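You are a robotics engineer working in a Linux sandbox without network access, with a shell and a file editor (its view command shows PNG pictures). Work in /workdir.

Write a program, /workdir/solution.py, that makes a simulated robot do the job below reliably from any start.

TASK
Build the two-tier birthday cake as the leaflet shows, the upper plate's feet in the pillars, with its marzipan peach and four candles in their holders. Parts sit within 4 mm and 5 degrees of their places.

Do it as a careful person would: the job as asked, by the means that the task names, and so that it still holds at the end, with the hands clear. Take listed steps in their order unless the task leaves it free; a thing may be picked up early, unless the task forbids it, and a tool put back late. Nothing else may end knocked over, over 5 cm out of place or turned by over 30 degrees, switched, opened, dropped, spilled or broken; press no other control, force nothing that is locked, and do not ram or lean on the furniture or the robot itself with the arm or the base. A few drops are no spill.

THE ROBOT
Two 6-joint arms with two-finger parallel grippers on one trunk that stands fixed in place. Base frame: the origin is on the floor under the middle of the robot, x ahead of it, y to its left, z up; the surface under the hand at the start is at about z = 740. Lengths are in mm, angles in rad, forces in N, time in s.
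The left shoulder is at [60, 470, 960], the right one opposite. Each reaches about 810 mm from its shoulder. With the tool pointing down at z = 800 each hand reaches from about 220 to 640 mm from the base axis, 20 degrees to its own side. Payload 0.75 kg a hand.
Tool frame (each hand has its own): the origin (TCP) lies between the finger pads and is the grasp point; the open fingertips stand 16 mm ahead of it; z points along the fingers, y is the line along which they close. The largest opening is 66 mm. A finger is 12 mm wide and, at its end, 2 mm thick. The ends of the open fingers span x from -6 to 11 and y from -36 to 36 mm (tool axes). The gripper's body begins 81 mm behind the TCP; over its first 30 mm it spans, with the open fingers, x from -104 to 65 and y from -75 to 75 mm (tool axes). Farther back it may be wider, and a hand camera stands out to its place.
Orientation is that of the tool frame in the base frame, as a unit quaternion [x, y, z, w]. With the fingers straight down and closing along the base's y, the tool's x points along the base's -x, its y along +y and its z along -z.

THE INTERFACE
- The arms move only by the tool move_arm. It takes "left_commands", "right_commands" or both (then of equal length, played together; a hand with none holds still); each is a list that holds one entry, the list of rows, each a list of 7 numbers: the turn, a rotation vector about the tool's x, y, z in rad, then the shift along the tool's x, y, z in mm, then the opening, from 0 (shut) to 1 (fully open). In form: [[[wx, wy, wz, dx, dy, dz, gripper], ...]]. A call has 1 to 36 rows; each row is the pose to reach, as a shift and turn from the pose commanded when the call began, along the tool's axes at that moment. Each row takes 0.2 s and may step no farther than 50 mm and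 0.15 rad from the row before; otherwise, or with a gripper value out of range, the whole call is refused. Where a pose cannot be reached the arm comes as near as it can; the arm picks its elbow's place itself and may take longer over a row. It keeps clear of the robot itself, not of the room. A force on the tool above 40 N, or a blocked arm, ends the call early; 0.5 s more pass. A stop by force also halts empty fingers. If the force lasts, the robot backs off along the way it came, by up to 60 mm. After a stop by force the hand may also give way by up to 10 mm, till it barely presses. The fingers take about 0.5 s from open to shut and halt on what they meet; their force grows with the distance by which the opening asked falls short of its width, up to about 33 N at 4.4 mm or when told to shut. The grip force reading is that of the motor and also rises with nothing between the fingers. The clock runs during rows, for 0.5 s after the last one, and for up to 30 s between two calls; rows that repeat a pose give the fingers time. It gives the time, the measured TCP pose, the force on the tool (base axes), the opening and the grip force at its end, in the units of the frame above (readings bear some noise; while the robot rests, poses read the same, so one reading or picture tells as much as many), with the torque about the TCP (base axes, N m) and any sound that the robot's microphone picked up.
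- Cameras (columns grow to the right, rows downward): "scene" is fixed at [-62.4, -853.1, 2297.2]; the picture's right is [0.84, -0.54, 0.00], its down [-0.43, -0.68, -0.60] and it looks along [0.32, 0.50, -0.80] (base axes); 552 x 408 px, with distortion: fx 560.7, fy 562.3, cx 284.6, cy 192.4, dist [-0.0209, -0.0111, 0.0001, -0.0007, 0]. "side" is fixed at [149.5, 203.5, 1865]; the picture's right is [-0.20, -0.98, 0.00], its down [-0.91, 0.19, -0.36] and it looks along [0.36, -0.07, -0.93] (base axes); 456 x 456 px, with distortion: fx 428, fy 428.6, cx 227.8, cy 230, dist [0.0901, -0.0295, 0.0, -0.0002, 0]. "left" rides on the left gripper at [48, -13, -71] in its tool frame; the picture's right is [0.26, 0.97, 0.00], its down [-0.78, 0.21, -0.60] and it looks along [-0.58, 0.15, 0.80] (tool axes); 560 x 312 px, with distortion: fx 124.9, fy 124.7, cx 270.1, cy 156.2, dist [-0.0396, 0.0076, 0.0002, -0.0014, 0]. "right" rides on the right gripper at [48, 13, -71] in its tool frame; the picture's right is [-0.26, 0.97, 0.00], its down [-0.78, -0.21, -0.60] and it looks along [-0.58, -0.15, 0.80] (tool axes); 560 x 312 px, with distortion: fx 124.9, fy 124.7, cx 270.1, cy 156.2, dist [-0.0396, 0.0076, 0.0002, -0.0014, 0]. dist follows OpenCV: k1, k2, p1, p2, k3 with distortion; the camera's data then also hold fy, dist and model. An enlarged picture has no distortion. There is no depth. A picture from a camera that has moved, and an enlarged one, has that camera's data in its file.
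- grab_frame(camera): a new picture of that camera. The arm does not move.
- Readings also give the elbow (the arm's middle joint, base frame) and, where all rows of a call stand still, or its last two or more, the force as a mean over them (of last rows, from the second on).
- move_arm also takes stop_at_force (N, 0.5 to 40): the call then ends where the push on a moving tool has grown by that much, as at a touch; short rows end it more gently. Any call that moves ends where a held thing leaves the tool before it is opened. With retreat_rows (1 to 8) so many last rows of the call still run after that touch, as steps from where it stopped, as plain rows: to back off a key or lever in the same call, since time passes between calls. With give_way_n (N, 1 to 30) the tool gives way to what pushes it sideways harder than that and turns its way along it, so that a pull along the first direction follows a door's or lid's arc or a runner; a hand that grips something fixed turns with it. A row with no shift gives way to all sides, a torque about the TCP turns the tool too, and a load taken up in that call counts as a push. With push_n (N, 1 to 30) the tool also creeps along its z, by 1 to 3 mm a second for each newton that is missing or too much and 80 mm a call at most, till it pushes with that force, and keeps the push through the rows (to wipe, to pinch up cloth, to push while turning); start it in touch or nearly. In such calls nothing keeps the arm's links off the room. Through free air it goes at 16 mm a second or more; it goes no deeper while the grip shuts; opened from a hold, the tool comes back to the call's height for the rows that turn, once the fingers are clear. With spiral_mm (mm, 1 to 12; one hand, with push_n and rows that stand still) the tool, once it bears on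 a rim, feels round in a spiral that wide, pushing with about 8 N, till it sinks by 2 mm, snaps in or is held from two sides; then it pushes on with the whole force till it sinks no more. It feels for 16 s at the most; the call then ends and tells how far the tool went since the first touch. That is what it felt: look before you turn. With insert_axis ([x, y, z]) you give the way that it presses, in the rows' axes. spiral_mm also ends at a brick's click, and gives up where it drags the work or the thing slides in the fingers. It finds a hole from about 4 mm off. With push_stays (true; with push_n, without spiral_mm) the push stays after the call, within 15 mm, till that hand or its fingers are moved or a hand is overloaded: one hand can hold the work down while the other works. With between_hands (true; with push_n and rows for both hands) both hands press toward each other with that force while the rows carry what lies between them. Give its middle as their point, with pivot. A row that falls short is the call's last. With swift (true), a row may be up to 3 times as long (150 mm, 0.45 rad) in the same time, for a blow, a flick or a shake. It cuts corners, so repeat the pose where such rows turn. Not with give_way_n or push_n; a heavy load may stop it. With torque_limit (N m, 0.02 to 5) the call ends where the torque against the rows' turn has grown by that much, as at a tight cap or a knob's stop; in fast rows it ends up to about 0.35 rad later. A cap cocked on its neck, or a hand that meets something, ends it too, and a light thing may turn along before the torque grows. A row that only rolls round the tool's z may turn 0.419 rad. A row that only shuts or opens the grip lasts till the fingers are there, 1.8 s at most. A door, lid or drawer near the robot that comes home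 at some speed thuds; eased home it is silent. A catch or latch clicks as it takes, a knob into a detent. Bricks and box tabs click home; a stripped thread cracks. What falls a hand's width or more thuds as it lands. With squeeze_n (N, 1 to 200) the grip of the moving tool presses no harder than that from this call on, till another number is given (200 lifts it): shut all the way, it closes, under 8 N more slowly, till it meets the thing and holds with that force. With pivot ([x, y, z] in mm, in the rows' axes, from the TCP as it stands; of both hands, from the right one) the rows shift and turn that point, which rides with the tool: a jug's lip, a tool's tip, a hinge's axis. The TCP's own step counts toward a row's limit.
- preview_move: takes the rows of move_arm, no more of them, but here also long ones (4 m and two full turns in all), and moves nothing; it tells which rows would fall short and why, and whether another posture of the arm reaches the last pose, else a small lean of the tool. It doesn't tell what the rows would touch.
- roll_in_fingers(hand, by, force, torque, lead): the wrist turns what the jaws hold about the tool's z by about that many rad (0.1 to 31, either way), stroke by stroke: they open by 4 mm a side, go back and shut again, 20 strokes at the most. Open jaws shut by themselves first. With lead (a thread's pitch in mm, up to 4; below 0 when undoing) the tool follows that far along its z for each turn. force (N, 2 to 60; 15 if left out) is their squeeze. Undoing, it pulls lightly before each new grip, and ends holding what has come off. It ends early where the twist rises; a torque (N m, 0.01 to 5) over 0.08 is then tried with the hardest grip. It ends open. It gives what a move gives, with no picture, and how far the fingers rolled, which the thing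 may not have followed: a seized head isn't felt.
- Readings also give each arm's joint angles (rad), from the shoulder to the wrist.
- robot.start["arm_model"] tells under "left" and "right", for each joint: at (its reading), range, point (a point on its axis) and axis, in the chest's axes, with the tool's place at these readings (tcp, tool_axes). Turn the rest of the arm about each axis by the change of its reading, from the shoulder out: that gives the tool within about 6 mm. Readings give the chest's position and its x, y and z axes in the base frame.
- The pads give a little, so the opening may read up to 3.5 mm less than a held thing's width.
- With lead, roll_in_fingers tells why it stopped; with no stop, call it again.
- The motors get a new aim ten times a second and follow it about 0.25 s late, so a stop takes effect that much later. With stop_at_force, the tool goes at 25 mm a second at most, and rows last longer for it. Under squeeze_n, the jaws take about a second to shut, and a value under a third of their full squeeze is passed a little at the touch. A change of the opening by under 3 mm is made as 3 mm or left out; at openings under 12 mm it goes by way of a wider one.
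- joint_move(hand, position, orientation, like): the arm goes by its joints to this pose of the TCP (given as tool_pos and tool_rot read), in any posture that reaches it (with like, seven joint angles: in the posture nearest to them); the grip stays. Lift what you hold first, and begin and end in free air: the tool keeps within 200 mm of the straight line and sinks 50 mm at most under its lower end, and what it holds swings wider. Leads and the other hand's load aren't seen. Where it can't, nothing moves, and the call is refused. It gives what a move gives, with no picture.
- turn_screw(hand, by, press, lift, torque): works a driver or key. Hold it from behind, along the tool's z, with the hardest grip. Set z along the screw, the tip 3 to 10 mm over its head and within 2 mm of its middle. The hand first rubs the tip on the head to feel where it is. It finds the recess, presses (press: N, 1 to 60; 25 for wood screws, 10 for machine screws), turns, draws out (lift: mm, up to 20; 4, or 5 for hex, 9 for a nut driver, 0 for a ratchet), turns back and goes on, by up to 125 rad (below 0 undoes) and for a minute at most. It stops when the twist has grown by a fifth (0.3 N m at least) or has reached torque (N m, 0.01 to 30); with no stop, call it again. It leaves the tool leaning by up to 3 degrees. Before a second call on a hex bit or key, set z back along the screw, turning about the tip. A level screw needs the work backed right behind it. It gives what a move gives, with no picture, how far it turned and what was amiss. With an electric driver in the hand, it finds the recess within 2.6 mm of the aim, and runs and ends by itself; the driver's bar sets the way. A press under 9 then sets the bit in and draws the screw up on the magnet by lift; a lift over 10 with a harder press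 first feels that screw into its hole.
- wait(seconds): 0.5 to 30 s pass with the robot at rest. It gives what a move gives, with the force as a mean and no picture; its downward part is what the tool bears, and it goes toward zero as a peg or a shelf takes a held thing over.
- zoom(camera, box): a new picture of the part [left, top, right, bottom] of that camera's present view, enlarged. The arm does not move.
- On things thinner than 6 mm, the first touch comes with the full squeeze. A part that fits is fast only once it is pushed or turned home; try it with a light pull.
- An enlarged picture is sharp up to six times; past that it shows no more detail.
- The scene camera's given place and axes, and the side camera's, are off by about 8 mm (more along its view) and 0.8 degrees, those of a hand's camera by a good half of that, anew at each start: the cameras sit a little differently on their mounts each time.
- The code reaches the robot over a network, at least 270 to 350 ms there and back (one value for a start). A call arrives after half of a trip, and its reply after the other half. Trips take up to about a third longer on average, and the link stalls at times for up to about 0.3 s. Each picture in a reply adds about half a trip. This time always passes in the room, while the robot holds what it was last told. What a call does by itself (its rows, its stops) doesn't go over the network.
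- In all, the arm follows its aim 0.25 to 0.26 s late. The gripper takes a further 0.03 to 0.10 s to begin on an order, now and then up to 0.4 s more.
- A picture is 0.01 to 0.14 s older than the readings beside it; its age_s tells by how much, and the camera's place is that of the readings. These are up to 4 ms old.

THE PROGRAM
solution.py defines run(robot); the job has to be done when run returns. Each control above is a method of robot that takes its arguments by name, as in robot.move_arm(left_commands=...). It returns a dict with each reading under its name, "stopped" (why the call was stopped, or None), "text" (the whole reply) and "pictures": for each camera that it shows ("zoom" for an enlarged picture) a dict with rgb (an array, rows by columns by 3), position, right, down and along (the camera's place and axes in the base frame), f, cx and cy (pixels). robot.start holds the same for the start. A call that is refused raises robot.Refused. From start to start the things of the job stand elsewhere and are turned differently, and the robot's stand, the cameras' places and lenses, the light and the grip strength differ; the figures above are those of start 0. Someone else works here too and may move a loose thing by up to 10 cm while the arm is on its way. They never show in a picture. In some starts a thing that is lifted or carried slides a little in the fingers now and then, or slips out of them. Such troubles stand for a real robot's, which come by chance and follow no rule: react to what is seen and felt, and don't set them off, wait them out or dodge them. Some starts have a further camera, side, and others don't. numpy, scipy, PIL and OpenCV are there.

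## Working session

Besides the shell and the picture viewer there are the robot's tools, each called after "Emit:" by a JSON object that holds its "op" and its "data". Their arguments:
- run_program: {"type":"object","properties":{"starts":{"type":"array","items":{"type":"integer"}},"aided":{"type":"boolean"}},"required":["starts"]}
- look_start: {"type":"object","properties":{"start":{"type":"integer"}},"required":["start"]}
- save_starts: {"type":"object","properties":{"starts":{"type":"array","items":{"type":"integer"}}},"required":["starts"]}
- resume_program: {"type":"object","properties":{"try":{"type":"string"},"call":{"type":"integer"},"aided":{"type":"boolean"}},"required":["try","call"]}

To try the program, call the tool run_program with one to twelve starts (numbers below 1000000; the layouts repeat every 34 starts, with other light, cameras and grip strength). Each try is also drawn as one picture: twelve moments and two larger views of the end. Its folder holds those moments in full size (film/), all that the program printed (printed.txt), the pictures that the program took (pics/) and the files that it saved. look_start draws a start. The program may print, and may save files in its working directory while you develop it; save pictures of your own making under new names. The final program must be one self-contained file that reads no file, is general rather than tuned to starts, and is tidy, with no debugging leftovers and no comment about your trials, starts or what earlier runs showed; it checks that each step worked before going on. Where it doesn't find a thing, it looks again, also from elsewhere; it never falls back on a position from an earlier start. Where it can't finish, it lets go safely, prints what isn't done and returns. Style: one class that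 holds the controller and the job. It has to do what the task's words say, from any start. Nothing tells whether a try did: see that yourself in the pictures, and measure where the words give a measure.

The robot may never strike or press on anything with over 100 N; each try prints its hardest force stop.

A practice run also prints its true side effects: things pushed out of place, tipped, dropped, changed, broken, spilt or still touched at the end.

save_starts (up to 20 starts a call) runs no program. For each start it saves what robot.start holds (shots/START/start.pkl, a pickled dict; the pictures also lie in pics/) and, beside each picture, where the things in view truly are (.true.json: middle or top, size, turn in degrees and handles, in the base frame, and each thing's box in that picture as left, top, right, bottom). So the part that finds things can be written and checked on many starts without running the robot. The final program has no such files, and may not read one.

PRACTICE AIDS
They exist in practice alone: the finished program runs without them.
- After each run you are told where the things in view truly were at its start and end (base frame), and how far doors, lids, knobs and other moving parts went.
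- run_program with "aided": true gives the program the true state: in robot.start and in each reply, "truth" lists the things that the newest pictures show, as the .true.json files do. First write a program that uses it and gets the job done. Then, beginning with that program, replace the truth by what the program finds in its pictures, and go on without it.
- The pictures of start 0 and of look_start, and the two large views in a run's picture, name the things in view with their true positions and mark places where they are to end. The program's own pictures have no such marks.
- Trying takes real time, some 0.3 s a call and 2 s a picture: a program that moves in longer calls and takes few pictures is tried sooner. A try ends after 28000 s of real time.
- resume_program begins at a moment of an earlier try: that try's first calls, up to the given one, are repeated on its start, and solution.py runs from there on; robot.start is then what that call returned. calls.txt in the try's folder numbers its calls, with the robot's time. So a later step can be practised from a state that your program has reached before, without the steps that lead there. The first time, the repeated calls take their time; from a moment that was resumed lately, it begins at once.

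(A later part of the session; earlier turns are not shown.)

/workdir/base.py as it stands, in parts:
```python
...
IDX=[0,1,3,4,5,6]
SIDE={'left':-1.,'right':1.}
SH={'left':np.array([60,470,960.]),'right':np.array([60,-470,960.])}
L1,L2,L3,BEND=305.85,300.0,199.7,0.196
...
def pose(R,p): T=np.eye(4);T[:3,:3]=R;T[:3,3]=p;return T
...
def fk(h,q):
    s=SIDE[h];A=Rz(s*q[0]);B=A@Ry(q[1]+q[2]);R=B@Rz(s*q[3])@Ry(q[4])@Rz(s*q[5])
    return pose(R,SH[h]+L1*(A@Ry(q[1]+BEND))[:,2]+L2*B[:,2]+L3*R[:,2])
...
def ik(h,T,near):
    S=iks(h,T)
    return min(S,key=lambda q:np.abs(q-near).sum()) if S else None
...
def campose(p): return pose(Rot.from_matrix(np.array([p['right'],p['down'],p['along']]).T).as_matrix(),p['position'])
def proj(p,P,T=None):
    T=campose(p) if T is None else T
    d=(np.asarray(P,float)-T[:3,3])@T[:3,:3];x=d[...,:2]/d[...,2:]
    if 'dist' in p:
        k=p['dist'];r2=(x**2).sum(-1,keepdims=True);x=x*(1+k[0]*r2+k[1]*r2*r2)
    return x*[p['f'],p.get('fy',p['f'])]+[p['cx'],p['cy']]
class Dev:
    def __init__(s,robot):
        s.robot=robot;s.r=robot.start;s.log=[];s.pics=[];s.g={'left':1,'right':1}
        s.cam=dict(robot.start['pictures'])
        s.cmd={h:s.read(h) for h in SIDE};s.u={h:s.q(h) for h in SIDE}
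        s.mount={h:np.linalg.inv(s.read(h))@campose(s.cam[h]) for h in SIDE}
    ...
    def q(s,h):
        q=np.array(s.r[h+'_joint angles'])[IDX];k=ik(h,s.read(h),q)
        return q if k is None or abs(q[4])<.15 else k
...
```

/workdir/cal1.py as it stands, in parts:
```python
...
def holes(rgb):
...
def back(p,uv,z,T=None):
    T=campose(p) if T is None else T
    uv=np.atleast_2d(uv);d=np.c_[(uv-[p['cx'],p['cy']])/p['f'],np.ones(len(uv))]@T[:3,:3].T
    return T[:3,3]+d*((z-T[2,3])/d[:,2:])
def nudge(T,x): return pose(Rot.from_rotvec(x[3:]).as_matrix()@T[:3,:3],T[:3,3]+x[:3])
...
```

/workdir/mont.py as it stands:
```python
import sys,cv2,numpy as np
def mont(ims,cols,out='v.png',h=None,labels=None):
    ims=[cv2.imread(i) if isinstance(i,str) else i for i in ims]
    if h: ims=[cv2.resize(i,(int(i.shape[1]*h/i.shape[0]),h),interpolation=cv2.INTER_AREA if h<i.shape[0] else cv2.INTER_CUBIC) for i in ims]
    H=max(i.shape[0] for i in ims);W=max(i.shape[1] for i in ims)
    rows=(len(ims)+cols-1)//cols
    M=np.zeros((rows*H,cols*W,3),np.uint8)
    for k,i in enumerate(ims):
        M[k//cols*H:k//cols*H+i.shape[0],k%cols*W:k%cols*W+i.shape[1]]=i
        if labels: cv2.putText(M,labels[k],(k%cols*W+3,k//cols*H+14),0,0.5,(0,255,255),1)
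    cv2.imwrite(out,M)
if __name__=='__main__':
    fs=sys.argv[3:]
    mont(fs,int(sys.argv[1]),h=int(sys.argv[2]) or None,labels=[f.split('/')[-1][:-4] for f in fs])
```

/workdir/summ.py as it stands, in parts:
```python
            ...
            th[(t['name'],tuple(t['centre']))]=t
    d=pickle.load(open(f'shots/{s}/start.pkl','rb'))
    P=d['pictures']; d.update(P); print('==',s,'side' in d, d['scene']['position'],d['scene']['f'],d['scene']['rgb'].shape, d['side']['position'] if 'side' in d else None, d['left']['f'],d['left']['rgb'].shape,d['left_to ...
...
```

```bash
cd /workdir; cat > cal2.py <<'E'
from cal1 import *
import itertools
CK={6:(579,30),20:(529,80),13:(579,30)}
out={}
for s in CK:
    D=pickle.load(open(f'runs/005_start{s}/data.pkl','rb'));out[s]=[]
    W=np.array([[CK[s][0]+60*np.cos(a),CK[s][1]+60*np.sin(a),821] for a in np.radians([45,135,225,315])])
    for p in D['pics']:
        if p['cam'] not in SIDE: continue
        H=holes(p['rgb'])
        if len(H)!=4: continue
        T0=campose(p);uv=proj(p,W);C=np.array([h[0] for h in H])
        pm=min(itertools.permutations(range(4)),key=lambda m:((C[list(m)]-uv)**2).sum())
        T=T0;cen=C[list(pm)]
        for it in range(3):
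            r=least_squares(lambda x:(proj(p,W,nudge(T0,x))-cen).ravel(),np.zeros(6),x_scale=[1,1,1,.01,.01,.01]);T=nudge(T0,r.x)
            cen=[]
            for k in pm:
                e=back(p,H[k][1],821,T);A=np.c_[2*e[:,:2],np.ones(len(e))];c=np.linalg.lstsq(A,(e[:,:2]**2).sum(1),rcond=None)[0];cen.append(proj(p,[c[0],c[1],821],T))
            cen=np.array(cen)
        h=p['cam'];Tt=T@np.linalg.inv(T0)@p['T'][h]
        out[s].append(dict(h=h,tag=p['tag'],q=p['q'][h],u=p['u'][h],Tc=T,Tc0=T0,T=p['T'][h],Tt=Tt,rms=np.sqrt(2*r.cost/2)))
pickle.dump(out,open('cal2.pkl','wb'))
for o in out[20]:
    print(o['h'][0],o['tag'],(o['q']*1000).round().astype(int),((o['u']-o['q'])*1000).round().astype(int),'dp',(o['Tt']-o['T'])[:3,3].round(1),'dr',np.degrees(Rot.from_matrix(o['Tt'][:3,:3]@o['T'][:3,:3].T).as_rotvec()).round(1),'tool',np.degrees(Rot.from_matrix(o['T'][:3,:3].T@o['Tt'][:3,:3]).as_rotvec()).round(1),'%.2f'%o['rms'])
E
python3 cal2.py
```

```text
l pose [  627   362  1694   386   529 -1749] [ -4  -5  -8  19  -9 -23] dp [-8.9 -1.6 -1.2] dr [-2.6 -0.   4.6] tool [-2.5  0.4 -4.6] 0.05
l j0 [  637   363  1693   391   523 -1756] [ -3  -6  -7  15  -3 -16] dp [-8.8 -1.5 -1.2] dr [-2.6  0.   4.5] tool [-2.5  0.4 -4.6] 0.05
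l j0 [  648   363  1693   399   521 -1761] [ -1  -6  -7   6  -1 -11] dp [-8.7 -1.5 -1. ] dr [-2.6  0.1  4.5] tool [-2.6  0.4 -4.6] 0.10
l j0 [  640   364  1692   397   522 -1764] [-6 -7 -6  9 -2 -8] dp [-9.  -1.5 -0.9] dr [-2.7  0.1  4.5] tool [-2.6  0.4 -4.6] 0.02
l j0 [  625   366  1690   408   525 -1774] [-2 -8 -4 -2 -5  3] dp [-8.6 -1.3 -1.1] dr [-2.6  0.   4.5] tool [-2.5  0.4 -4.6] 0.05
l j0 [  617   366  1691   390   522 -1759] [ -6  -8  -5  15  -2 -13] dp [-8.7 -1.4 -1. ] dr [-2.6  0.   4.6] tool [-2.5  0.4 -4.6] 0.12
l j0 [  601   366  1692   406   519 -1773] [-3 -9 -6 -1  0  2] dp [-8.7 -1.3 -0.7] dr [-2.6 -0.   4.5] tool [-2.5  0.4 -4.6] 0.10
l j0 [  608   366  1692   406   520 -1774] [ 3 -9 -6 -1  0  3] dp [-8.8 -1.1 -1. ] dr [-2.6  0.   4.6] tool [-2.5  0.4 -4.6] 0.07
l j0 [  621   367  1691   401   521 -1768] [  2 -10  -5   4  -2  -4] dp [-8.6 -1.5 -1.2] dr [-2.7 -0.   4.6] tool [-2.6  0.4 -4.6] 0.05
l j1 [  622   389  1691   402   523 -1768] [ 1 -6 -5  4 -4 -4] dp [-8.9 -1.3 -1.2] dr [-2.5  0.   4.6] tool [-2.5  0.4 -4.6] 0.05
l j1 [  621   412  1692   407   521 -1774] [ 1 -5 -6 -2 -1  2] dp [-8.6 -1.3 -1. ] dr [-2.4 -0.1  4.7] tool [-2.5  0.4 -4.6] 0.04
l j1 [  622   413  1691   408   521 -1774] [  1 -30  -6  -2  -1   2] dp [-8.5 -1.3 -0.8] dr [-2.4 -0.1  4.7] tool [-2.5  0.4 -4.6] 0.06
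l j1 [  622   404  1692   400   519 -1771] [  0 -46  -6   6   1  -1] dp [-8.6 -1.3 -0.9] dr [-2.4 -0.   4.6] tool [-2.5  0.4 -4.6] 0.07
l j1 [  622   377  1692   404   520 -1774] [  0 -45  -6   1   0   3] dp [-8.9 -1.5 -0.9] dr [-2.6  0.   4.6] tool [-2.5  0.4 -4.6] 0.04
l j1 [  621   352  1691   418   521 -1787] [  2 -45  -5 -12  -1  15] dp [-8.9 -1.2 -0.8] dr [-2.7  0.   4.5] tool [-2.6  0.4 -4.5] 0.06
l j1 [  622   351  1690   403   522 -1772] [  1 -19  -4   2  -3   1] dp [-8.9 -1.4 -1. ] dr [-2.7  0.   4.5] tool [-2.6  0.4 -4.6] 0.07
l j1 [  623   362  1691   401   520 -1771] [ 0 -4 -5  4  0 -1] dp [-8.7 -1.2 -1. ] dr [-2.6  0.   4.6] tool [-2.6  0.4 -4.6] 0.06
l j2 [  623   363  1727   412   525 -1779] [ 0 -5 -1 -7 -5  8] dp [-8.5 -1.3 -1.3] dr [-2.5 -0.1  4.6] tool [-2.6  0.4 -4.6] 0.07
l j2 [  625   363  1722   396   520 -1760] [ -2  -5 -16   9   0 -12] dp [-8.8 -1.6 -0.7] dr [-2.6 -0.   4.6] tool [-2.5  0.4 -4.6] 0.09
l j2 [  625   365  1695   390   524 -1756] [ -3  -7  -9  15  -4 -15] dp [-8.7 -1.3 -1.1] dr [-2.6  0.   4.5] tool [-2.5  0.4 -4.6] 0.07
l j2 [  626   365  1676   397   521 -1768] [ -3  -7 -10   8  -1  -4] dp [-8.8 -1.4 -0.9] dr [-2.7  0.1  4.5] tool [-2.5  0.4 -4.6] 0.11
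l j2 [  622   366  1652   408   527 -1777] [ 1 -9 -6 -3 -7  5] dp [-8.8 -1.2 -1. ] dr [-2.7  0.2  4.4] tool [-2.5  0.4 -4.6] 0.08
l j2 [  623   366  1663   407   528 -1778] [ 0 -8  3 -2 -8  6] dp [-8.8 -1.2 -1.3] dr [-2.7  0.   4.5] tool [-2.6  0.5 -4.6] 0.04
l j2 [  623   366  1683   399   523 -1769] [ 0 -8  3  6 -3 -3] dp [-8.7 -1.7 -0.9] dr [-2.6 -0.   4.6] tool [-2.6  0.4 -4.6] 0.09
l j3 [  622   367  1687   421   525 -1771] [ 0 -9 -1  5 -5 -1] dp [-8.6 -1.4 -0.9] dr [-2.6  0.1  4.6] tool [-2.5  0.4 -4.6] 0.08
l j3 [  623   366  1689   434   523 -1771] [ 0 -9 -3 12 -3 -1] dp [-8.8 -1.5 -1. ] dr [-2.5  0.1  4.6] tool [-2.5  0.4 -4.6] 0.07
l j3 [  623   367  1690   422   523 -1767] [-1 -9 -4  3 -3 -4] dp [-8.7 -1.2 -1. ] dr [-2.6  0.1  4.6] tool [-2.5  0.4 -4.6] 0.07
l j3 [  623   368  1689   415   523 -1780] [  0 -10  -4 -10  -3   8] dp [-8.5 -1.1 -1.1] dr [-2.6  0.1  4.6] tool [-2.5  0.4 -4.6] 0.08
l j3 [  622   367  1692   393   522 -1781] [ 0 -9 -6 -8 -2  9] dp [-8.7 -1.5 -1.1] dr [-2.6 -0.   4.6] tool [-2.6  0.4 -4.6] 0.07
l j3 [  623   367  1693   356   521 -1764] [  0 -10  -7   9  -1  -7] dp [-8.8 -1.5 -1. ] dr [-2.7 -0.1  4.5] tool [-2.5  0.4 -4.6] 0.10
l j3 [  623   368  1692   377   521 -1769] [  0 -11  -6   8  -2  -2] dp [-8.8 -1.4 -1. ] dr [-2.6 -0.   4.5] tool [-2.5  0.4 -4.6] 0.08
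l j3 [  624   367  1694   402   520 -1773] [ -1 -10  -8   3   0   1] dp [-8.7 -1.4 -1.1] dr [-2.6  0.   4.5] tool [-2.5  0.4 -4.6] 0.10
l j4 [  624   367  1694   399   542 -1766] [ -1 -10  -8   6  -2  -5] dp [-8.8 -1.4 -1.1] dr [-2.5  0.   4.6] tool [-2.5  0.4 -4.6] 0.07
l j4 [  624   369  1692   403   555 -1775] [ -1 -11  -6   2   5   3] dp [-8.4 -1.4 -1.3] dr [-2.5 -0.1  4.7] tool [-2.6  0.5 -4.6] 0.07
l j4 [  623   369  1691   407   551 -1775] [ -1 -12  -5  -2 -11   3] dp [-8.6 -1.2 -1.1] dr [-2.5 -0.   4.6] tool [-2.5  0.4 -4.6] 0.04
l j4 [  622   370  1691   409   527 -1779] [  0 -12  -5  -4  -7   8] dp [-8.7 -1.4 -1. ] dr [-2.5  0.1  4.6] tool [-2.5  0.5 -4.6] 0.09
l j4 [  623   370  1691   409   510 -1777] [  0 -12  -5  -3 -10   5] dp [-8.6 -1.3 -1.1] dr [-2.6  0.   4.5] tool [-2.5  0.4 -4.6] 0.04
l j4 [  623   370  1692   412   483 -1780] [ -1 -12  -6  -6  -3   8] dp [-8.8 -1.3 -0.9] dr [-2.7  0.1  4.5] tool [-2.5  0.5 -4.5] 0.07
l j4 [  624   369  1694   393   493 -1761] [ -2 -11  -8  13   7 -11] dp [-8.5 -1.3 -1. ] dr [-2.7  0.   4.5] tool [-2.5  0.4 -4.6] 0.07
l j4 [  624   369  1694   401   518 -1770] [ -2 -12  -8   4   2  -1] dp [-8.7 -1.6 -0.9] dr [-2.6  0.1  4.5] tool [-2.5  0.4 -4.6] 0.07
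l j5 [  625   370  1692   391   519 -1731] [ -2 -12  -6  14   1 -10] dp [-8.9 -1.6 -1.2] dr [-2.6 -0.1  4.6] tool [-2.6  0.4 -4.6] 0.07
l j5 [  625   370  1694   414   516 -1728] [ -2 -12  -8  -9   4  17] dp [-8.6 -1.7 -1. ] dr [-2.5  0.1  4.6] tool [-2.5  0.3 -4.6] 0.04
l j5 [  624   371  1692   410   521 -1748] [ -1 -13  -6  -5  -1   6] dp [-8.7 -1.4 -1.1] dr [-2.6  0.1  4.5] tool [-2.5  0.3 -4.6] 0.11
l j5 [  623   371  1693   410   519 -1770] [ -1 -13  -7  -5   1  -1] dp [-8.7 -1.1 -1.1] dr [-2.6  0.   4.6] tool [-2.5  0.4 -4.6] 0.06
l j5 [  623   371  1695   413   516 -1812] [ -1 -13  -9  -7   3  10] dp [-8.6 -1.  -1. ] dr [-2.5  0.1  4.6] tool [-2.5  0.5 -4.6] 0.06
l j5 [  623   371  1694   412   518 -1833] [  0 -14  -8  -7   2   1] dp [-8.8 -1.1 -1.3] dr [-2.5  0.   4.6] tool [-2.5  0.6 -4.6] 0.03
l j5 [  623   371  1695   401   516 -1802] [  0 -14  -9   4   3   0] dp [-8.6 -1.2 -1.3] dr [-2.6 -0.   4.6] tool [-2.5  0.5 -4.6] 0.08
l j5 [  623   372  1693   392   520 -1763] [  0 -15  -7  13   0  -8] dp [-8.9 -1.4 -0.8] dr [-2.6  0.   4.5] tool [-2.5  0.3 -4.6] 0.07
l pose [ 476  544 1487  644  745  -86] [ -7 -49   1   6   3  -9] dp [-0.4 -5.9  5.2] dr [-1.3  0.3  5.1] tool [-0.1 -2.6 -4.6] 0.15
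l pose [ 890  321 1809 -851  516 1244] [ -1 -43  -1   8  -7 -10] dp [-10.3 -15.3   2.3] dr [-4.4  0.3  2.3] tool [ 1.6 -1.  -4.6] 0.12
l pose [ 799  732  931 -246 1239  656] [ -2  -5 -16  -4   7  -2] dp [ -4.4 -13.2   0.6] dr [-3.1 -1.9  3.9] tool [ 1.2 -2.2 -4.7] 0.18
l pose [ 530  655 1240  465  967 -872] [ -6 -52   3   7  -6  -6] dp [-7.2 -6.4  2.3] dr [-1.3 -0.   5.1] tool [-1.9 -1.8 -4.6] 0.10
l pose [ 851  502 1403 -424  870  801] [  2 -50   2  -1  -6   4] dp [ -6.9 -14.7   1.9] dr [-3.8 -1.2  3.3] tool [ 1.3 -1.9 -4.6] 0.17
l pose [  654   723   845   129  1366 -1180] [ -4  -9 -10   6   2  -7] dp [-11.1  -5.4  -0.8] dr [-1.9 -1.1  4.8] tool [-2.5 -0.9 -4.6] 0.05
l pose [ 612  784  850  139 1282  535] [-4 -9 -2  3 -4  2] dp [ -1.7 -10.6   2.2] dr [-1.9 -1.1  4.8] tool [ 1.3 -2.3 -4.6] 0.05
l pose [ 777  859  645 -120 1470 -729] [  2 -10  -6  -1  -1  -2] dp [-11.5  -8.   -2.3] dr [-2.7 -1.9  4.3] tool [-1.9 -1.9 -4.7] 0.05
l pose [ 881  582 1426 -608  782  779] [  4 -49  -1  -6  -2   7] dp [ -8.8 -15.1   0. ] dr [-4.1 -0.9  2.9] tool [ 1.1 -1.8 -4.7] 0.18
l pose [  853   410  1826 -1014   324   323] [ -1 -43  -1   0   0  -2] dp [-16.1 -11.5  -3.3] dr [-4.4  1.2  2. ] tool [ 0.4 -1.9 -4.5] 0.08
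l pose [  644   403  1789   513   314 -1327] [ -4 -46 -11   2   1  -3] dp [-8.4 -4.1  0.9] dr [-2.7  0.   4.5] tool [-2.5 -0.7 -4.5] 0.14
l pose [ 828  402 1653 -388  570 -655] [  5 -48   6  -7  -9   1] dp [-12.7  -8.3  -1.8] dr [-4.1 -0.3  3.2] tool [-1.6 -1.7 -4.6] 0.06
l pose [ 878  442 1627 -740  599  982] [  0  -4 -14   2   4   0] dp [ -9.8 -15.1   1.2] dr [-4.4 -0.2  2.5] tool [ 1.4 -1.5 -4.6] 0.15
l pose [  967   512  1616 -1006   779  2476] [  2  -7 -11  -1   7  -3] dp [ -5.4 -11.2   2.7] dr [-4.6 -0.3  1.9] tool [ 1.4  1.1 -4.6] 0.13
r pose [  927   722  1155  -155   609 -1126] [  1  -2 -22   3  -5  -6] dp [-5.5 -4.9 14.2] dr [ 3.5  0.4 -2.7] tool [ 2.  -0.9  3.8] 0.12
r pose [1004  721 1134 -476  677   59] [  2 -16 -12  -6   1  10] dp [-14.8  -4.4   8.9] dr [ 4.2  0.8 -1.6] tool [-0.6 -2.4  3.9] 0.21
r pose [1042  797  900 -455  940 -149] [  4   0 -26  -3   9   1] dp [-13.7  -3.7  10.9] dr [ 4.   0.3 -1.9] tool [ 0.  -2.3  3.8] 0.19
r pose [ 813  718 1083  238  707 -790] [ -3  -3 -21   5   6  -7] dp [-6.1 -9.4  9.3] dr [ 2.7  0.5 -3.3] tool [ 1.5 -1.7  3.6] 0.23
r pose [1019 1005  546 -432 1233 2543] [  3 -12  -4  -7  -3   5] dp [-15.6  15.4  12.2] dr [ 4.2 -1.2 -2.1] tool [-1.8  2.3  3.8] 0.10
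r pose [  774   764   992   326   894 -1591] [ -1 -52   1  -2  -6   3] dp [ 1.6 -6.6 12.1] dr [ 1.9  0.1 -3.9] tool [2.3 0.3 3.6] 0.18
r pose [ 950  850  846 -186  897 -963] [  1  -3 -21  -1   8   2] dp [-6.2 -4.3 14.1] dr [ 3.4  0.1 -2.8] tool [ 1.8 -1.3  3.8] 0.17
r pose [ 804  740 1107  141  690  784] [ -4 -55   8  10 -13  -3] dp [-16.3  -0.8  10.6] dr [ 3.4  0.1 -3.1] tool [-2.3 -1.5  3.7] 0.26
r pose [1153  873  961 -879  924  265] [  1  -6 -18   1   0 -11] dp [-18.3  -2.2   7.4] dr [ 4.5  0.9 -0.7] tool [-1.  -2.2  4. ] 0.13
r pose [1090  882  830 -562  983 -458] [ -4 -15 -16   4   4  -7] dp [-12.3  -2.5  12.8] dr [ 4.1  0.2 -1.8] tool [ 0.8 -2.1  3.9] 0.18/workdir/cal1.py:17: RuntimeWarning: divide by zero encountered in divide
  v=ndi.map_coordinates(g,[pp[...,1],pp[...,0]],order=1);v/=v[:,:15].mean(1,keepdims=True)
/workdir/cal1.py:17: RuntimeWarning: invalid value encountered in divide
  v=ndi.map_coordinates(g,[pp[...,1],pp[...,0]],order=1);v/=v[:,:15].mean(1,keepdims=True)
```

```bash
cd /workdir; cat > cal3.py <<'E'
from cal1 import *
out=pickle.load(open('cal2.pkl','rb'))
def model(h,q,x,M,mode):
    T=fk(h,q)
    r=np.hypot(*(T[:2,3]-100*T[:2,2]-SH[h][:2]));e=L1*np.sin(q[1]+BEND)
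    dq=x[:6].copy()
    if mode>=1:
        dq[1]+=x[12]*(r+.6*e-600)/600;dq[2]+=x[13]*(r-e-350)/350
    T=fk(h,q+dq)@pose(Rot.from_rotvec(x[9:12]).as_matrix(),x[6:9]+M[:3,3])@pose(M[:3,:3],[0,0,0])
    if mode>=2: T[:3,3]+=x[14:17]
    if mode>=3: T=pose(Rot.from_rotvec([x[17],x[18],0]).as_matrix(),SH[h])@pose(np.eye(3),-SH[h])@T
    return T
for s in out:
  for h in SIDE:
    O=[o for o in out[s] if o['h']==h and o['tag']=='pose']
    M=np.linalg.inv(O[0]['T'])@O[0]['Tc0']
    print(s,h,len(O),M[:3,3],np.std([(np.linalg.inv(o['T'])@o['Tc0'])[:3,3] for o in O],0))
    for mode in (0,1,2,3):
        def res(x):
            r=[]
            for o in O:
                T=model(h,o['q'],x,M,mode);D=o['Tc']@np.linalg.inv(T);P=np.array([550,50,821,1.])
                r+=[*((D@P-P)[:3]/.3),*(Rot.from_matrix(D[:3,:3]).as_rotvec()/.002)]
            return np.r_[r,x/np.r_[[.05]*6,[5]*3,[.008]*3,.05,.05,20,20,20,.02,.02]]
        r=least_squares(res,np.zeros(19),x_scale='jac');f=r.fun[:-19].reshape(-1,6);x=r.x
        print('   ',mode,'rms mm %.2f deg %.2f'%(f[:,:3].std()*.3,np.degrees(f[:,3:].std()*.002)),np.degrees(x[:6]).round(1),x[6:9].round(1),np.degrees(x[9:14]).round(1),x[14:17].round(1),np.degrees(x[17:]).round(1))
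E
python3 cal3.py
```

```text
6 left 6 [ 47.32 -12.28 -70.66] [0.57 0.49 0.1 ]
    0 rms mm 0.26 deg 0.08 [-0.2 -0.5  0.6  0.7 -0.4  1. ] [-2.1  3.3  3.1] [-0.3  0.2 -0.   0.   0. ] [0. 0. 0.] [0. 0.]
    1 rms mm 0.23 deg 0.08 [-0.2 -0.6  0.6  0.7 -0.4  1. ] [-2.1  3.3  3.2] [-0.3  0.2 -0.   0.3  0.4] [0. 0. 0.] [0. 0.]
    2 rms mm 0.12 deg 0.03 [-0.1 -0.2 -0.   0.6 -0.2  1. ] [-2.8  3.6  1.5] [-0.3  0.3 -0.   0.2 -0.3] [-0.9  1.5 -2.8] [0. 0.]
    3 rms mm 0.12 deg 0.02 [-0.1  0.1 -0.1  0.7 -0.2  1. ] [-2.9  3.6  1.3] [-0.3  0.3 -0.   0.1 -0. ] [-0.8  1.8 -2.6] [-0.2 -0.3]
6 right 6 [ 48.05  13.02 -71.46] [0.11 0.31 0.18]
    0 rms mm 0.16 deg 0.09 [ 0.1  0.3 -0.3 -0.2  0.1  1.9] [-0.3  4.2 -0.5] [ 0.1 -0.4  0.   0.   0. ] [0. 0. 0.] [0. 0.]
    1 rms mm 0.16 deg 0.09 [ 0.2  0.1 -0.3 -0.3  0.1  2. ] [-0.3  4.1 -0.4] [ 0.1 -0.4  0.   0.6 -1.6] [0. 0. 0.] [0. 0.]
    2 rms mm 0.12 deg 0.06 [-0.1  0.  -0.4 -0.2  0.2  1.7] [-0.5  4.1 -0.2] [ 0.1 -0.4  0.   0.3 -0.8] [-2.2  1.3 -2. ] [0. 0.]
    3 rms mm 0.10 deg 0.05 [ 0.1 -0.2 -0.3 -0.1  0.2  2. ] [-0.6  4.   0.3] [ 0.1 -0.4  0.   0.1 -0.5] [-0.9 -0.1 -1.3] [-0.3 -0. ]
20 left 15 [ 49.16 -11.75 -70.51] [0.8  0.46 0.35]
    0 rms mm 0.92 deg 0.30 [ 0.5 -0.4  0.9 -0.  -2.2  5. ] [-0.6 -9.2 -1. ] [-0.5 -0.4 -0.1  0.   0. ] [0. 0. 0.] [0. 0.]
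    1 rms mm 0.72 deg 0.31 [ 0.4 -0.6  1.1  0.  -2.3  4.9] [-0.7 -9.5 -0.7] [-0.5 -0.3 -0.1  0.8  0.4] [0. 0. 0.] [0. 0.]
    2 rms mm 0.23 deg 0.11 [-0.4  0.3 -0.6  0.1 -2.1  4.1] [-2.6 -8.5 -0.8] [-0.2  0.  -0.  -0.  -0.4] [-11.6  -1.5  -2.6] [0. 0.]
    3 rms mm 0.18 deg 0.06 [-0.   1.3 -0.8  0.2 -2.1  4.6] [-2.8 -8.4 -1. ] [-0.1  0.1 -0.1 -0.2 -0.1] [-10.    1.8  -1.6] [-0.2 -0.8]
20 right 10 [ 47.09  11.79 -68.84] [0.41 0.29 0.28]
    0 rms mm 0.45 deg 0.28 [ 0.6 -0.3  0.8 -0.  -2.5  4.2] [  7.8  -1.3 -15. ] [0.1 0.2 0.1 0.  0. ] [0. 0. 0.] [0. 0.]
    1 rms mm 0.38 deg 0.26 [ 0.6 -0.9  0.9 -0.2 -2.5  4.4] [  8.1  -1.5 -14.5] [ 0.   0.2  0.1  1.7 -1.5] [0. 0. 0.] [0. 0.]
    2 rms mm 0.18 deg 0.07 [ 0.1 -0.2 -0.2 -0.  -2.4  3.7] [  7.6  -2.4 -12.3] [-0.3  0.3  0.1  0.6  0.7] [-8.7 -0.2 -1.8] [0. 0.]
    3 rms mm 0.19 deg 0.06 [-0.  -0.7 -0.2 -0.1 -2.3  3.5] [  7.7  -2.4 -12. ] [-0.3  0.3  0.1  0.7  0.7] [-9.6  0.5 -2. ] [-0.3  0.4]
13 left 14 [ 47.53 -12.24 -70.34] [0.34 0.57 0.12]
    0 rms mm 7.92 deg 5.19 [-0.8  0.   0.2  3.3 -1.3 -2.7] [10.2 -0.9  3.6] [-1.4 -2.4  0.1  0.   0. ] [0. 0. 0.] [0. 0.]
    1 rms mm 7.14 deg 5.28 [-0.7 -1.4  0.3  3.4 -1.4 -2.8] [ 9.7 -0.2  5.8] [ -1.6  -2.3   0.1   5.3 -10.8] [0. 0. 0.] [0. 0.]
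    2 rms mm 7.20 deg 5.15 [-2.1 -1.1 -3.4  3.5 -0.3 -4. ] [2.5 1.7 3.6] [ -1.   -0.6   0.1   4.1 -15.6] [-23.   -2.2 -24.9] [0. 0.]
    3 rms mm 6.26 deg 4.80 [-12.7   2.4  -3.2   1.6  -0.3 -16.8] [ 3.9 -5.1  1.5] [ -2.   -0.7   0.5   4.6 -14.7] [-76.5 -83.1 -38.9] [-11.4   3. ]
13 right 9 [ 48.29  12.8  -71.32] [0.21 0.27 0.14]
    0 rms mm 0.25 deg 0.14 [-0.7  0.2 -0.2  1.1  1.  -0.9] [ 0.1 -1.5  3. ] [-0.1  0.2 -0.   0.   0. ] [0. 0. 0.] [0. 0.]
    1 rms mm 0.21 deg 0.14 [-0.7  0.3 -0.4  1.1  1.1 -0.9] [ 0.1 -1.4  2.8] [-0.1  0.2 -0.  -0.1 -1.1] [0. 0. 0.] [0. 0.]
    2 rms mm 0.16 deg 0.09 [-0.5 -0.   0.2  1.1  1.  -0.8] [ 0.2 -1.2  2.4] [-0.1  0.1 -0.   0.2 -0.7] [ 3.  -0.   0.2] [0. 0.]
    3 rms mm 0.11 deg 0.08 [-0.3  0.1  0.3  1.2  1.  -0.5] [ 0.1 -1.3  2.2] [-0.1  0.1 -0.   0.1 -0.6] [ 4.9 -1.4 -0.5] [-0.1 -0.3]
```

```bash
cd /workdir
cat > cal4.py <<'E'
from cal1 import *
import warnings;warnings.simplefilter('ignore')
CK={6:(579,30),20:(529,80),13:(579,30)}
for s in CK:
  D=pickle.load(open(f'runs/005_start{s}/data.pkl','rb'))
  W=np.array([[CK[s][0]+60*np.cos(a),CK[s][1]+60*np.sin(a),822] for a in np.radians([45,135,225,315])])
  for h in SIDE:
    L=[l for l in D['log'] if l['h']==h and l['tag']=='pose']
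    dq=np.array([l['q']-np.array(l['r'][h+'_joint angles'])[IDX] for l in L])*1000
    print(s,h,'ik-joint',dq.mean(0).round(1),dq.std(0).round(1),np.std([l['r']['chest position'] for l in L],0))
    O=[]
    for p in D['pics']:
        if p['cam']!=h or p['tag']!='pose': continue
        H=holes(p['rgb'])
        if len(H)!=4: continue
        cs=[]
        for c,e in H:
            e=back(p,e,822);A=np.c_[2*e[:,:2],np.ones(len(e))];c=np.linalg.lstsq(A,(e[:,:2]**2).sum(1),rcond=None)[0];cs.append([c[0],c[1],822])
        cs=np.array(cs);d=cs-cs.mean(0)
        if np.linalg.norm(d,axis=1).std()>6: print('   not a square: skipped');continue
        O.append((p,proj(p,cs[np.argsort(np.arctan2(d[:,1],d[:,0])%(2*np.pi))])))
    Ms=[np.linalg.inv(p['T'][h])@campose(p) for p,_ in O]
    M=pose(Rot.from_matrix([m[:3,:3] for m in Ms]).mean().as_matrix(),[48,13*SIDE[h],-71])
    print('   mount rot sd',np.degrees(np.std([Rot.from_matrix(m[:3,:3]@M[:3,:3].T).as_rotvec() for m in Ms],0)),Rot.from_matrix(M[:3,:3]).as_rotvec().round(4).tolist())
    for src in ('tool','cam','mix'):
     for mode in (0,1):
      Q=[ik(h,{'tool':p['T'][h],'cam':campose(p)@np.linalg.inv(M),'mix':pose((campose(p)@np.linalg.inv(M))[:3,:3],p['T'][h][:3,3])}[src],p['q'][h]) for p,_ in O]
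      sg=np.r_[[.05]*6,[8]*3,[.008]*3,.02,.02,10,10,10,.005,.005,[.02,3,3] if mode else [1e-6]*3]
      def res(y):
        x=y*sg;r=[]
        for (p,uv),q in zip(O,Q):
            T=fk(h,q);rr=np.hypot(*(T[:2,3]-100*T[:2,2]-SH[h][:2]));e=L1*np.sin(q[1]+BEND)
            d=x[:6].copy();d[1]+=x[12]*(rr+.6*e-600)/600;d[2]+=x[13]*(rr-e-350)/350
            T=fk(h,q+d)@nudge(M,x[6:12]);T[:3,3]+=x[14:17]
            T=pose(Rot.from_rotvec([x[17],x[18],0]).as_matrix(),SH[h])@pose(np.eye(3),-SH[h])@T
            k=p['f']/124.9;pp=dict(f=p['f']*(1+x[19]),cx=p['cx']+k*x[20],cy=p['cy']+k*x[21])
            r+=list((proj(pp,W,T)-uv).ravel()/.25)
        return np.r_[r,y]
      r=least_squares(res,np.zeros(22));x=r.x*sg;sd=np.sqrt(np.diag(np.linalg.inv(r.jac.T@r.jac)))*sg
      print('   ',src,len(O),'px %.2f'%(r.fun[:-22].std()*.25),np.degrees(x[:6]).round(1),x[6:9].round(1),np.degrees(x[9:14]).round(1),x[14:17].round(1),np.degrees(x[17:19]).round(1),'f%.2f%%+-%.2f'%(x[19]*100,sd[19]*100),x[20:].round(1))
E
python3 cal4.py
```

```text
6 left ik-joint [ 0.1 -0.4  0.8 -0.5 -1.4  1.3] [0.6 0.9 2.1 2.1 2.  1.8] [0. 0. 0.]
   mount rot sd [0.07 0.06 0.04] [-0.5432, -0.4182, 1.2631]
    tool 6 px 0.24 [-0.1 -0.3  0.1  0.8 -0.4  1. ] [-3.5  4.2  4.1] [-0.3  0.2 -0.  -0.3  1. ] [-1.7  2.5  0.8] [ 0.3 -0.1] f-0.00%+-0.00 [0. 0.]
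    tool 6 px 0.24 [-0.1 -0.3  0.1  0.8 -0.4  1. ] [-3.5  4.2  4.4] [-0.2  0.2 -0.  -0.3  1. ] [-1.9  2.4  1.1] [ 0.3 -0.1] f-0.20%+-0.34 [-0.3 -0. ]
    cam 6 px 0.13 [-0.3  0.  -0.2  0.7 -0.1  0.9] [-3.7  4.3  0.3] [-0.2  0.2 -0.   0.  -0.1] [-1.6  1.  -3.2] [-0.1 -0.1] f-0.00%+-0.00 [-0. -0.]
    cam 6 px 0.12 [-0.3  0.  -0.2  0.7 -0.1  0.8] [-3.8  4.4  0.9] [-0.   0.2 -0.  -0.  -0.1] [-1.7  0.9 -2.8] [-0.1 -0.1] f-0.31%+-0.34 [-0.3 -0.3]
    mix 6 px 0.17 [-0.4 -0.   0.   0.8 -0.4  0.8] [-3.5  4.4  3.3] [-0.1  0.2 -0.  -0.3  0.8] [-3.6 -0.   0. ] [ 0.1 -0.2] f-0.00%+-0.00 [-0. -0.]
    mix 6 px 0.16 [-0.4 -0.   0.   0.8 -0.4  0.7] [-3.6  4.5  3.8] [-0.   0.2 -0.  -0.3  0.8] [-3.8 -0.2  0.4] [ 0.1 -0.2] f-0.32%+-0.34 [-0.3 -0.2]
6 right ik-joint [-0.5 -0.4  1.   0.3 -1.   0.3] [0.5 0.6 1.5 1.9 1.6 1.9] [0. 0. 0.]
   mount rot sd [0.06 0.05 0.04] [-0.4474, -0.582, 1.759]
    tool 6 px 0.14 [ 0.2 -0.1 -0.1 -0.1  0.3  2. ] [-0.4  4.1 -1.6] [ 0.  -0.5  0.   0.2 -0. ] [ 0.9  0.5 -2.4] [-0.1 -0.2] f0.00%+-0.00 [-0.  0.]
    tool 6 px 0.12 [ 0.1 -0.2 -0.1 -0.1  0.3  1.9] [-0.2  4.2 -2.8] [ 0.2 -0.6  0.   0.2 -0. ] [ 0.5  0.8 -3.5] [-0.  -0.2] f0.61%+-0.42 [-0.2  0.7]
    cam 6 px 0.18 [ 0.2  0.1 -0.1 -0.1  0.   2. ] [-0.6  4.6 -0.4] [ 0.1 -0.4  0.   0.3  0.3] [ 0.1 -0.3 -0.8] [ 0.1 -0.2] f-0.00%+-0.00 [ 0. -0.]
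    cam 6 px 0.16 [ 0.2 -0.1 -0.  -0.1  0.   2. ] [-0.5  4.7 -1. ] [ 0.3 -0.4  0.   0.4  0.3] [ 0.3 -0.2 -2.2] [ 0.1 -0.2] f0.26%+-0.42 [-0.4  0.4]
    mix 6 px 0.16 [ 0.2 -0.  -0.1 -0.   0.3  2. ] [-0.4  4.1 -1.6] [ 0.  -0.5  0.   0.2  0.6] [ 0.9  0.1 -3. ] [ 0.  -0.3] f0.00%+-0.00 [-0.  0.]
    mix 6 px 0.15 [ 0.2 -0.1 -0.1 -0.   0.3  1.9] [-0.2  4.2 -2.8] [ 0.2 -0.5  0.   0.2  0.6] [ 0.7  0.4 -4.3] [ 0.  -0.2] f0.55%+-0.42 [-0.3  0.6]
20 left ik-joint [ 0.  -0.1  0.2 -0.  -0.4  0.8] [0.5 0.6 1.3 2.5 1.2 3. ] [0. 0. 0.]
   mount rot sd [0.06 0.08 0.06] [-0.543, -0.4186, 1.264]
    tool 15 px 0.32 [ 0.1  0.8 -0.7  0.2 -2.1  4.7] [-1.9 -6.9 -0.8] [-0.1 -0.  -0.1 -0.  -0.2] [-9.   2.2 -1.4] [ 0.1 -0.6] f0.00%+-0.00 [ 0. -0.]
    tool 15 px 0.32 [ 0.1  0.7 -0.6  0.2 -2.1  4.7] [-2.  -6.8 -0.3] [ 0.1  0.1 -0.1  0.  -0.2] [-8.9  2.  -1.3] [ 0.1 -0.6] f-0.22%+-0.22 [-0.2 -0.5]
    cam 15 px 0.26 [ 0.   0.8 -0.6  0.2 -2.1  4.6] [-1.7 -7.3 -0.7] [-0.1 -0.1 -0.1 -0.1 -0. ] [-10.5   0.9  -1.5] [ 0.  -0.7] f-0.00%+-0.00 [0. 0.]
    cam 15 px 0.26 [ 0.   0.8 -0.6  0.2 -2.1  4.6] [-1.8 -7.2 -0.3] [-0.  -0.  -0.1 -0.1 -0. ] [-10.4   0.8  -1.3] [ 0.1 -0.7] f-0.22%+-0.22 [-0.1 -0.3]
    mix 15 px 0.28 [ 0.   0.6 -0.6  0.2 -2.1  4.6] [-1.9 -6.9 -0.7] [-0.  -0.  -0.1  0.1 -0.1] [-9.4  1.2 -2. ] [ 0.2 -0.6] f0.00%+-0.00 [0. 0.]
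    mix 15 px 0.27 [ 0.   0.6 -0.5  0.2 -2.1  4.6] [-2.  -6.8 -0.2] [ 0.1  0.1 -0.1  0.1 -0.2] [-9.3  1.  -1.9] [ 0.2 -0.6] f-0.15%+-0.22 [-0.2 -0.5]
20 right ik-joint [ 0.   0.3 -0.5 -0.3  0.2  0.7] [0.6 0.8 1.6 1.4 1.7 1.4] [0. 0. 0.]
   mount rot sd [0.06 0.05 0.03] [-0.4487, -0.5818, 1.7607]
    tool 10 px 0.25 [ 0.1 -0.2 -0.3 -0.1 -2.3  3.6] [  6.4  -3.4 -10.9] [-0.2  0.4  0.1  0.6  1.1] [-8.3 -0.2 -1.8] [0.1 0.2] f0.00%+-0.00 [-0.  0.]
    tool 10 px 0.24 [ 0.1 -0.2 -0.3 -0.1 -2.3  3.6] [  6.6  -3.4 -12.1] [-0.2  0.3  0.1  0.5  1.1] [-8.5 -0.1 -2. ] [0.1 0.2] f0.58%+-0.33 [-0.1  0.5]
    cam 10 px 0.19 [ 0.1  0.2 -0.4  0.  -2.4  3.7] [  8.3  -2.7 -11.8] [-0.3  0.3  0.1 -0.4  0.6] [-9.4 -1.1  0.4] [-0. -0.] f0.00%+-0.00 [-0. -0.]
    cam 10 px 0.18 [ 0.1  0.2 -0.4  0.  -2.4  3.8] [  8.6  -2.6 -13.3] [-0.1  0.1  0.1 -0.4  0.7] [-9.4 -1.3  0. ] [-0.  0.] f0.61%+-0.33 [-0.2  0.9]
    mix 10 px 0.24 [ 0.2 -0.4 -0.1 -0.1 -2.3  3.8] [  6.3  -3.5 -10.8] [-0.3  0.4  0.1  0.7  0.7] [-7.5 -0.4 -2.5] [0.1 0. ] f0.00%+-0.00 [-0. -0.]
    mix 10 px 0.24 [ 0.1 -0.4 -0.1 -0.1 -2.3  3.8] [  6.5  -3.5 -11.7] [-0.2  0.4  0.1  0.6  0.7] [-7.7 -0.4 -2.7] [0.1 0. ] f0.47%+-0.33 [-0.1  0.4]
13 left ik-joint [-0.1  0.   0.4 -0.  -0.9  0.9] [0.6 0.9 1.4 2.  1.5 2. ] [0. 0. 0.]
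   not a square: skipped
   mount rot sd [0.07 0.06 0.06] [-0.5444, -0.4174, 1.2651]
    tool 13 px 0.29 [-0.1 -0.1 -0.3  1.9 -0.5 -0.1] [0.4 3.1 2.8] [ 0.1 -0.1 -0.  -0.   1.1] [-0.1  5.7 -1.3] [-0.   0.1] f-0.00%+-0.00 [0. 0.]
    tool 13 px 0.29 [-0.2 -0.2 -0.3  1.9 -0.5 -0.1] [0.5 3.1 2.8] [ 0.3 -0.1 -0.  -0.   1.1] [-0.4  5.5 -1.4] [-0.   0.1] f0.08%+-0.25 [-0.4  0. ]
    cam 13 px 0.23 [-0.1 -0.  -0.4  1.9 -0.5 -0.1] [0.5 2.8 2.5] [ 0.  -0.  -0.  -0.   0.2] [-0.5  6.6 -2.4] [-0.2  0. ] f-0.00%+-0.00 [0. 0.]
    cam 13 px 0.23 [-0.1 -0.  -0.4  1.9 -0.5 -0.2] [0.5 2.8 2.4] [ 0.1 -0.1 -0.  -0.   0.2] [-0.7  6.5 -2.5] [-0.2  0. ] f0.04%+-0.25 [-0.3  0.1]
    mix 13 px 0.27 [-0.1 -0.2 -0.3  1.9 -0.5 -0.1] [0.4 3.2 2.7] [ 0.1 -0.  -0.   0.   0.9] [ 0.2  6.  -2.3] [-0.1  0.1] f0.00%+-0.00 [-0.  0.]
    mix 13 px 0.26 [-0.1 -0.3 -0.3  1.9 -0.5 -0.1] [0.5 3.2 2.6] [ 0.3 -0.1 -0.   0.   0.9] [-0.1  5.8 -2.5] [-0.   0.1] f0.10%+-0.25 [-0.5  0.1]
13 right ik-joint [-0.5  0.1  0.1  1.  -0.1  0.6] [0.6 0.9 1.7 1.9 2.1 2.8] [0. 0. 0.]
   mount rot sd [0.08 0.06 0.03] [-0.449, -0.5828, 1.7595]
    tool 9 px 0.18 [-0.2 -0.3  0.4  1.2  0.9 -0.4] [ 0.3 -1.6  2.2] [-0.1  0.1 -0.   0.2 -0.6] [ 5.7 -2.1  0. ] [-0.2 -0.2] f0.00%+-0.00 [ 0. -0.]
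    tool 9 px 0.18 [-0.2 -0.3  0.5  1.2  0.9 -0.4] [ 0.4 -1.5  1.8] [-0.1  0.1 -0.   0.2 -0.6] [ 5.8 -2.2 -0.2] [-0.2 -0.3] f0.19%+-0.27 [-0.   0.2]
    cam 9 px 0.22 [-0.4  0.6 -0.1  1.2  0.9 -0.5] [ 0.4 -1.4  2.6] [-0.1  0.1 -0.  -0.4 -0.2] [ 3.5 -1.6  2.9] [-0.1 -0.3] f0.00%+-0.00 [ 0. -0.]
    cam 9 px 0.22 [-0.4  0.5 -0.   1.2  0.9 -0.5] [ 0.5 -1.3  2.2] [-0.1  0.  -0.  -0.4 -0.2] [ 3.7 -1.7  2.7] [-0.1 -0.3] f0.18%+-0.27 [0.  0.3]
    mix 9 px 0.16 [-0.3 -0.   0.3  1.2  1.  -0.4] [ 0.4 -1.6  1.9] [-0.1  0.  -0.   0.1 -0.6] [ 5.2 -1.4  0.9] [-0.1 -0.3] f0.00%+-0.00 [ 0. -0.]
    mix 9 px 0.16 [-0.3 -0.   0.4  1.2  1.  -0.4] [ 0.5 -1.5  1.4] [-0.  -0.  -0.   0.1 -0.6] [ 5.4 -1.6  0.7] [-0.1 -0.3] f0.22%+-0.27 [-0.   0.3]
```

```bash
cd /workdir; cat > truth.py <<'E'
import json,glob,numpy as np
def truth(s):
    th={}
    for f in glob.glob(f'/workdir/shots/{s%34}/pics/*.true.json'):
        for t in json.load(open(f))['things']: th[(t['name'],tuple(t['centre']))]=t
    return list(th.values())
E
python3 - <<'E'
from base import *
from mont import mont
ims=[];lab=[]
for s in (0,2,5,7,11,12,18,22,25,26,28,31):
    P=pickle.load(open(f'shots/{s}/start.pkl','rb'))['pictures'];p=P['side']
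    k=3.6
    X,Y=np.meshgrid(np.arange(1150,100,-k),np.arange(950,-750,-k),indexing='ij')
    uv=proj(p,np.stack([X,Y,X*0+740],-1)).astype(np.float32)
    im=cv2.remap(p['rgb'][:,:,::-1].copy(),uv[...,0],uv[...,1],cv2.INTER_LINEAR)
    for x in range(200,1150,200): r=int((1150-x)/k);im[r,::4]=(0,255,255);cv2.putText(im,str(x),(0,r),0,.35,(0,255,255))
    for y in range(-600,950,200): c=int((950-y)/k);im[::4,c]=(0,255,255);cv2.putText(im,str(y),(c,im.shape[0]-3),0,.35,(0,255,255))
    ims.append(im);lab.append(str(s))
mont(ims,3,labels=lab)
E
```

```text
(no output)
```

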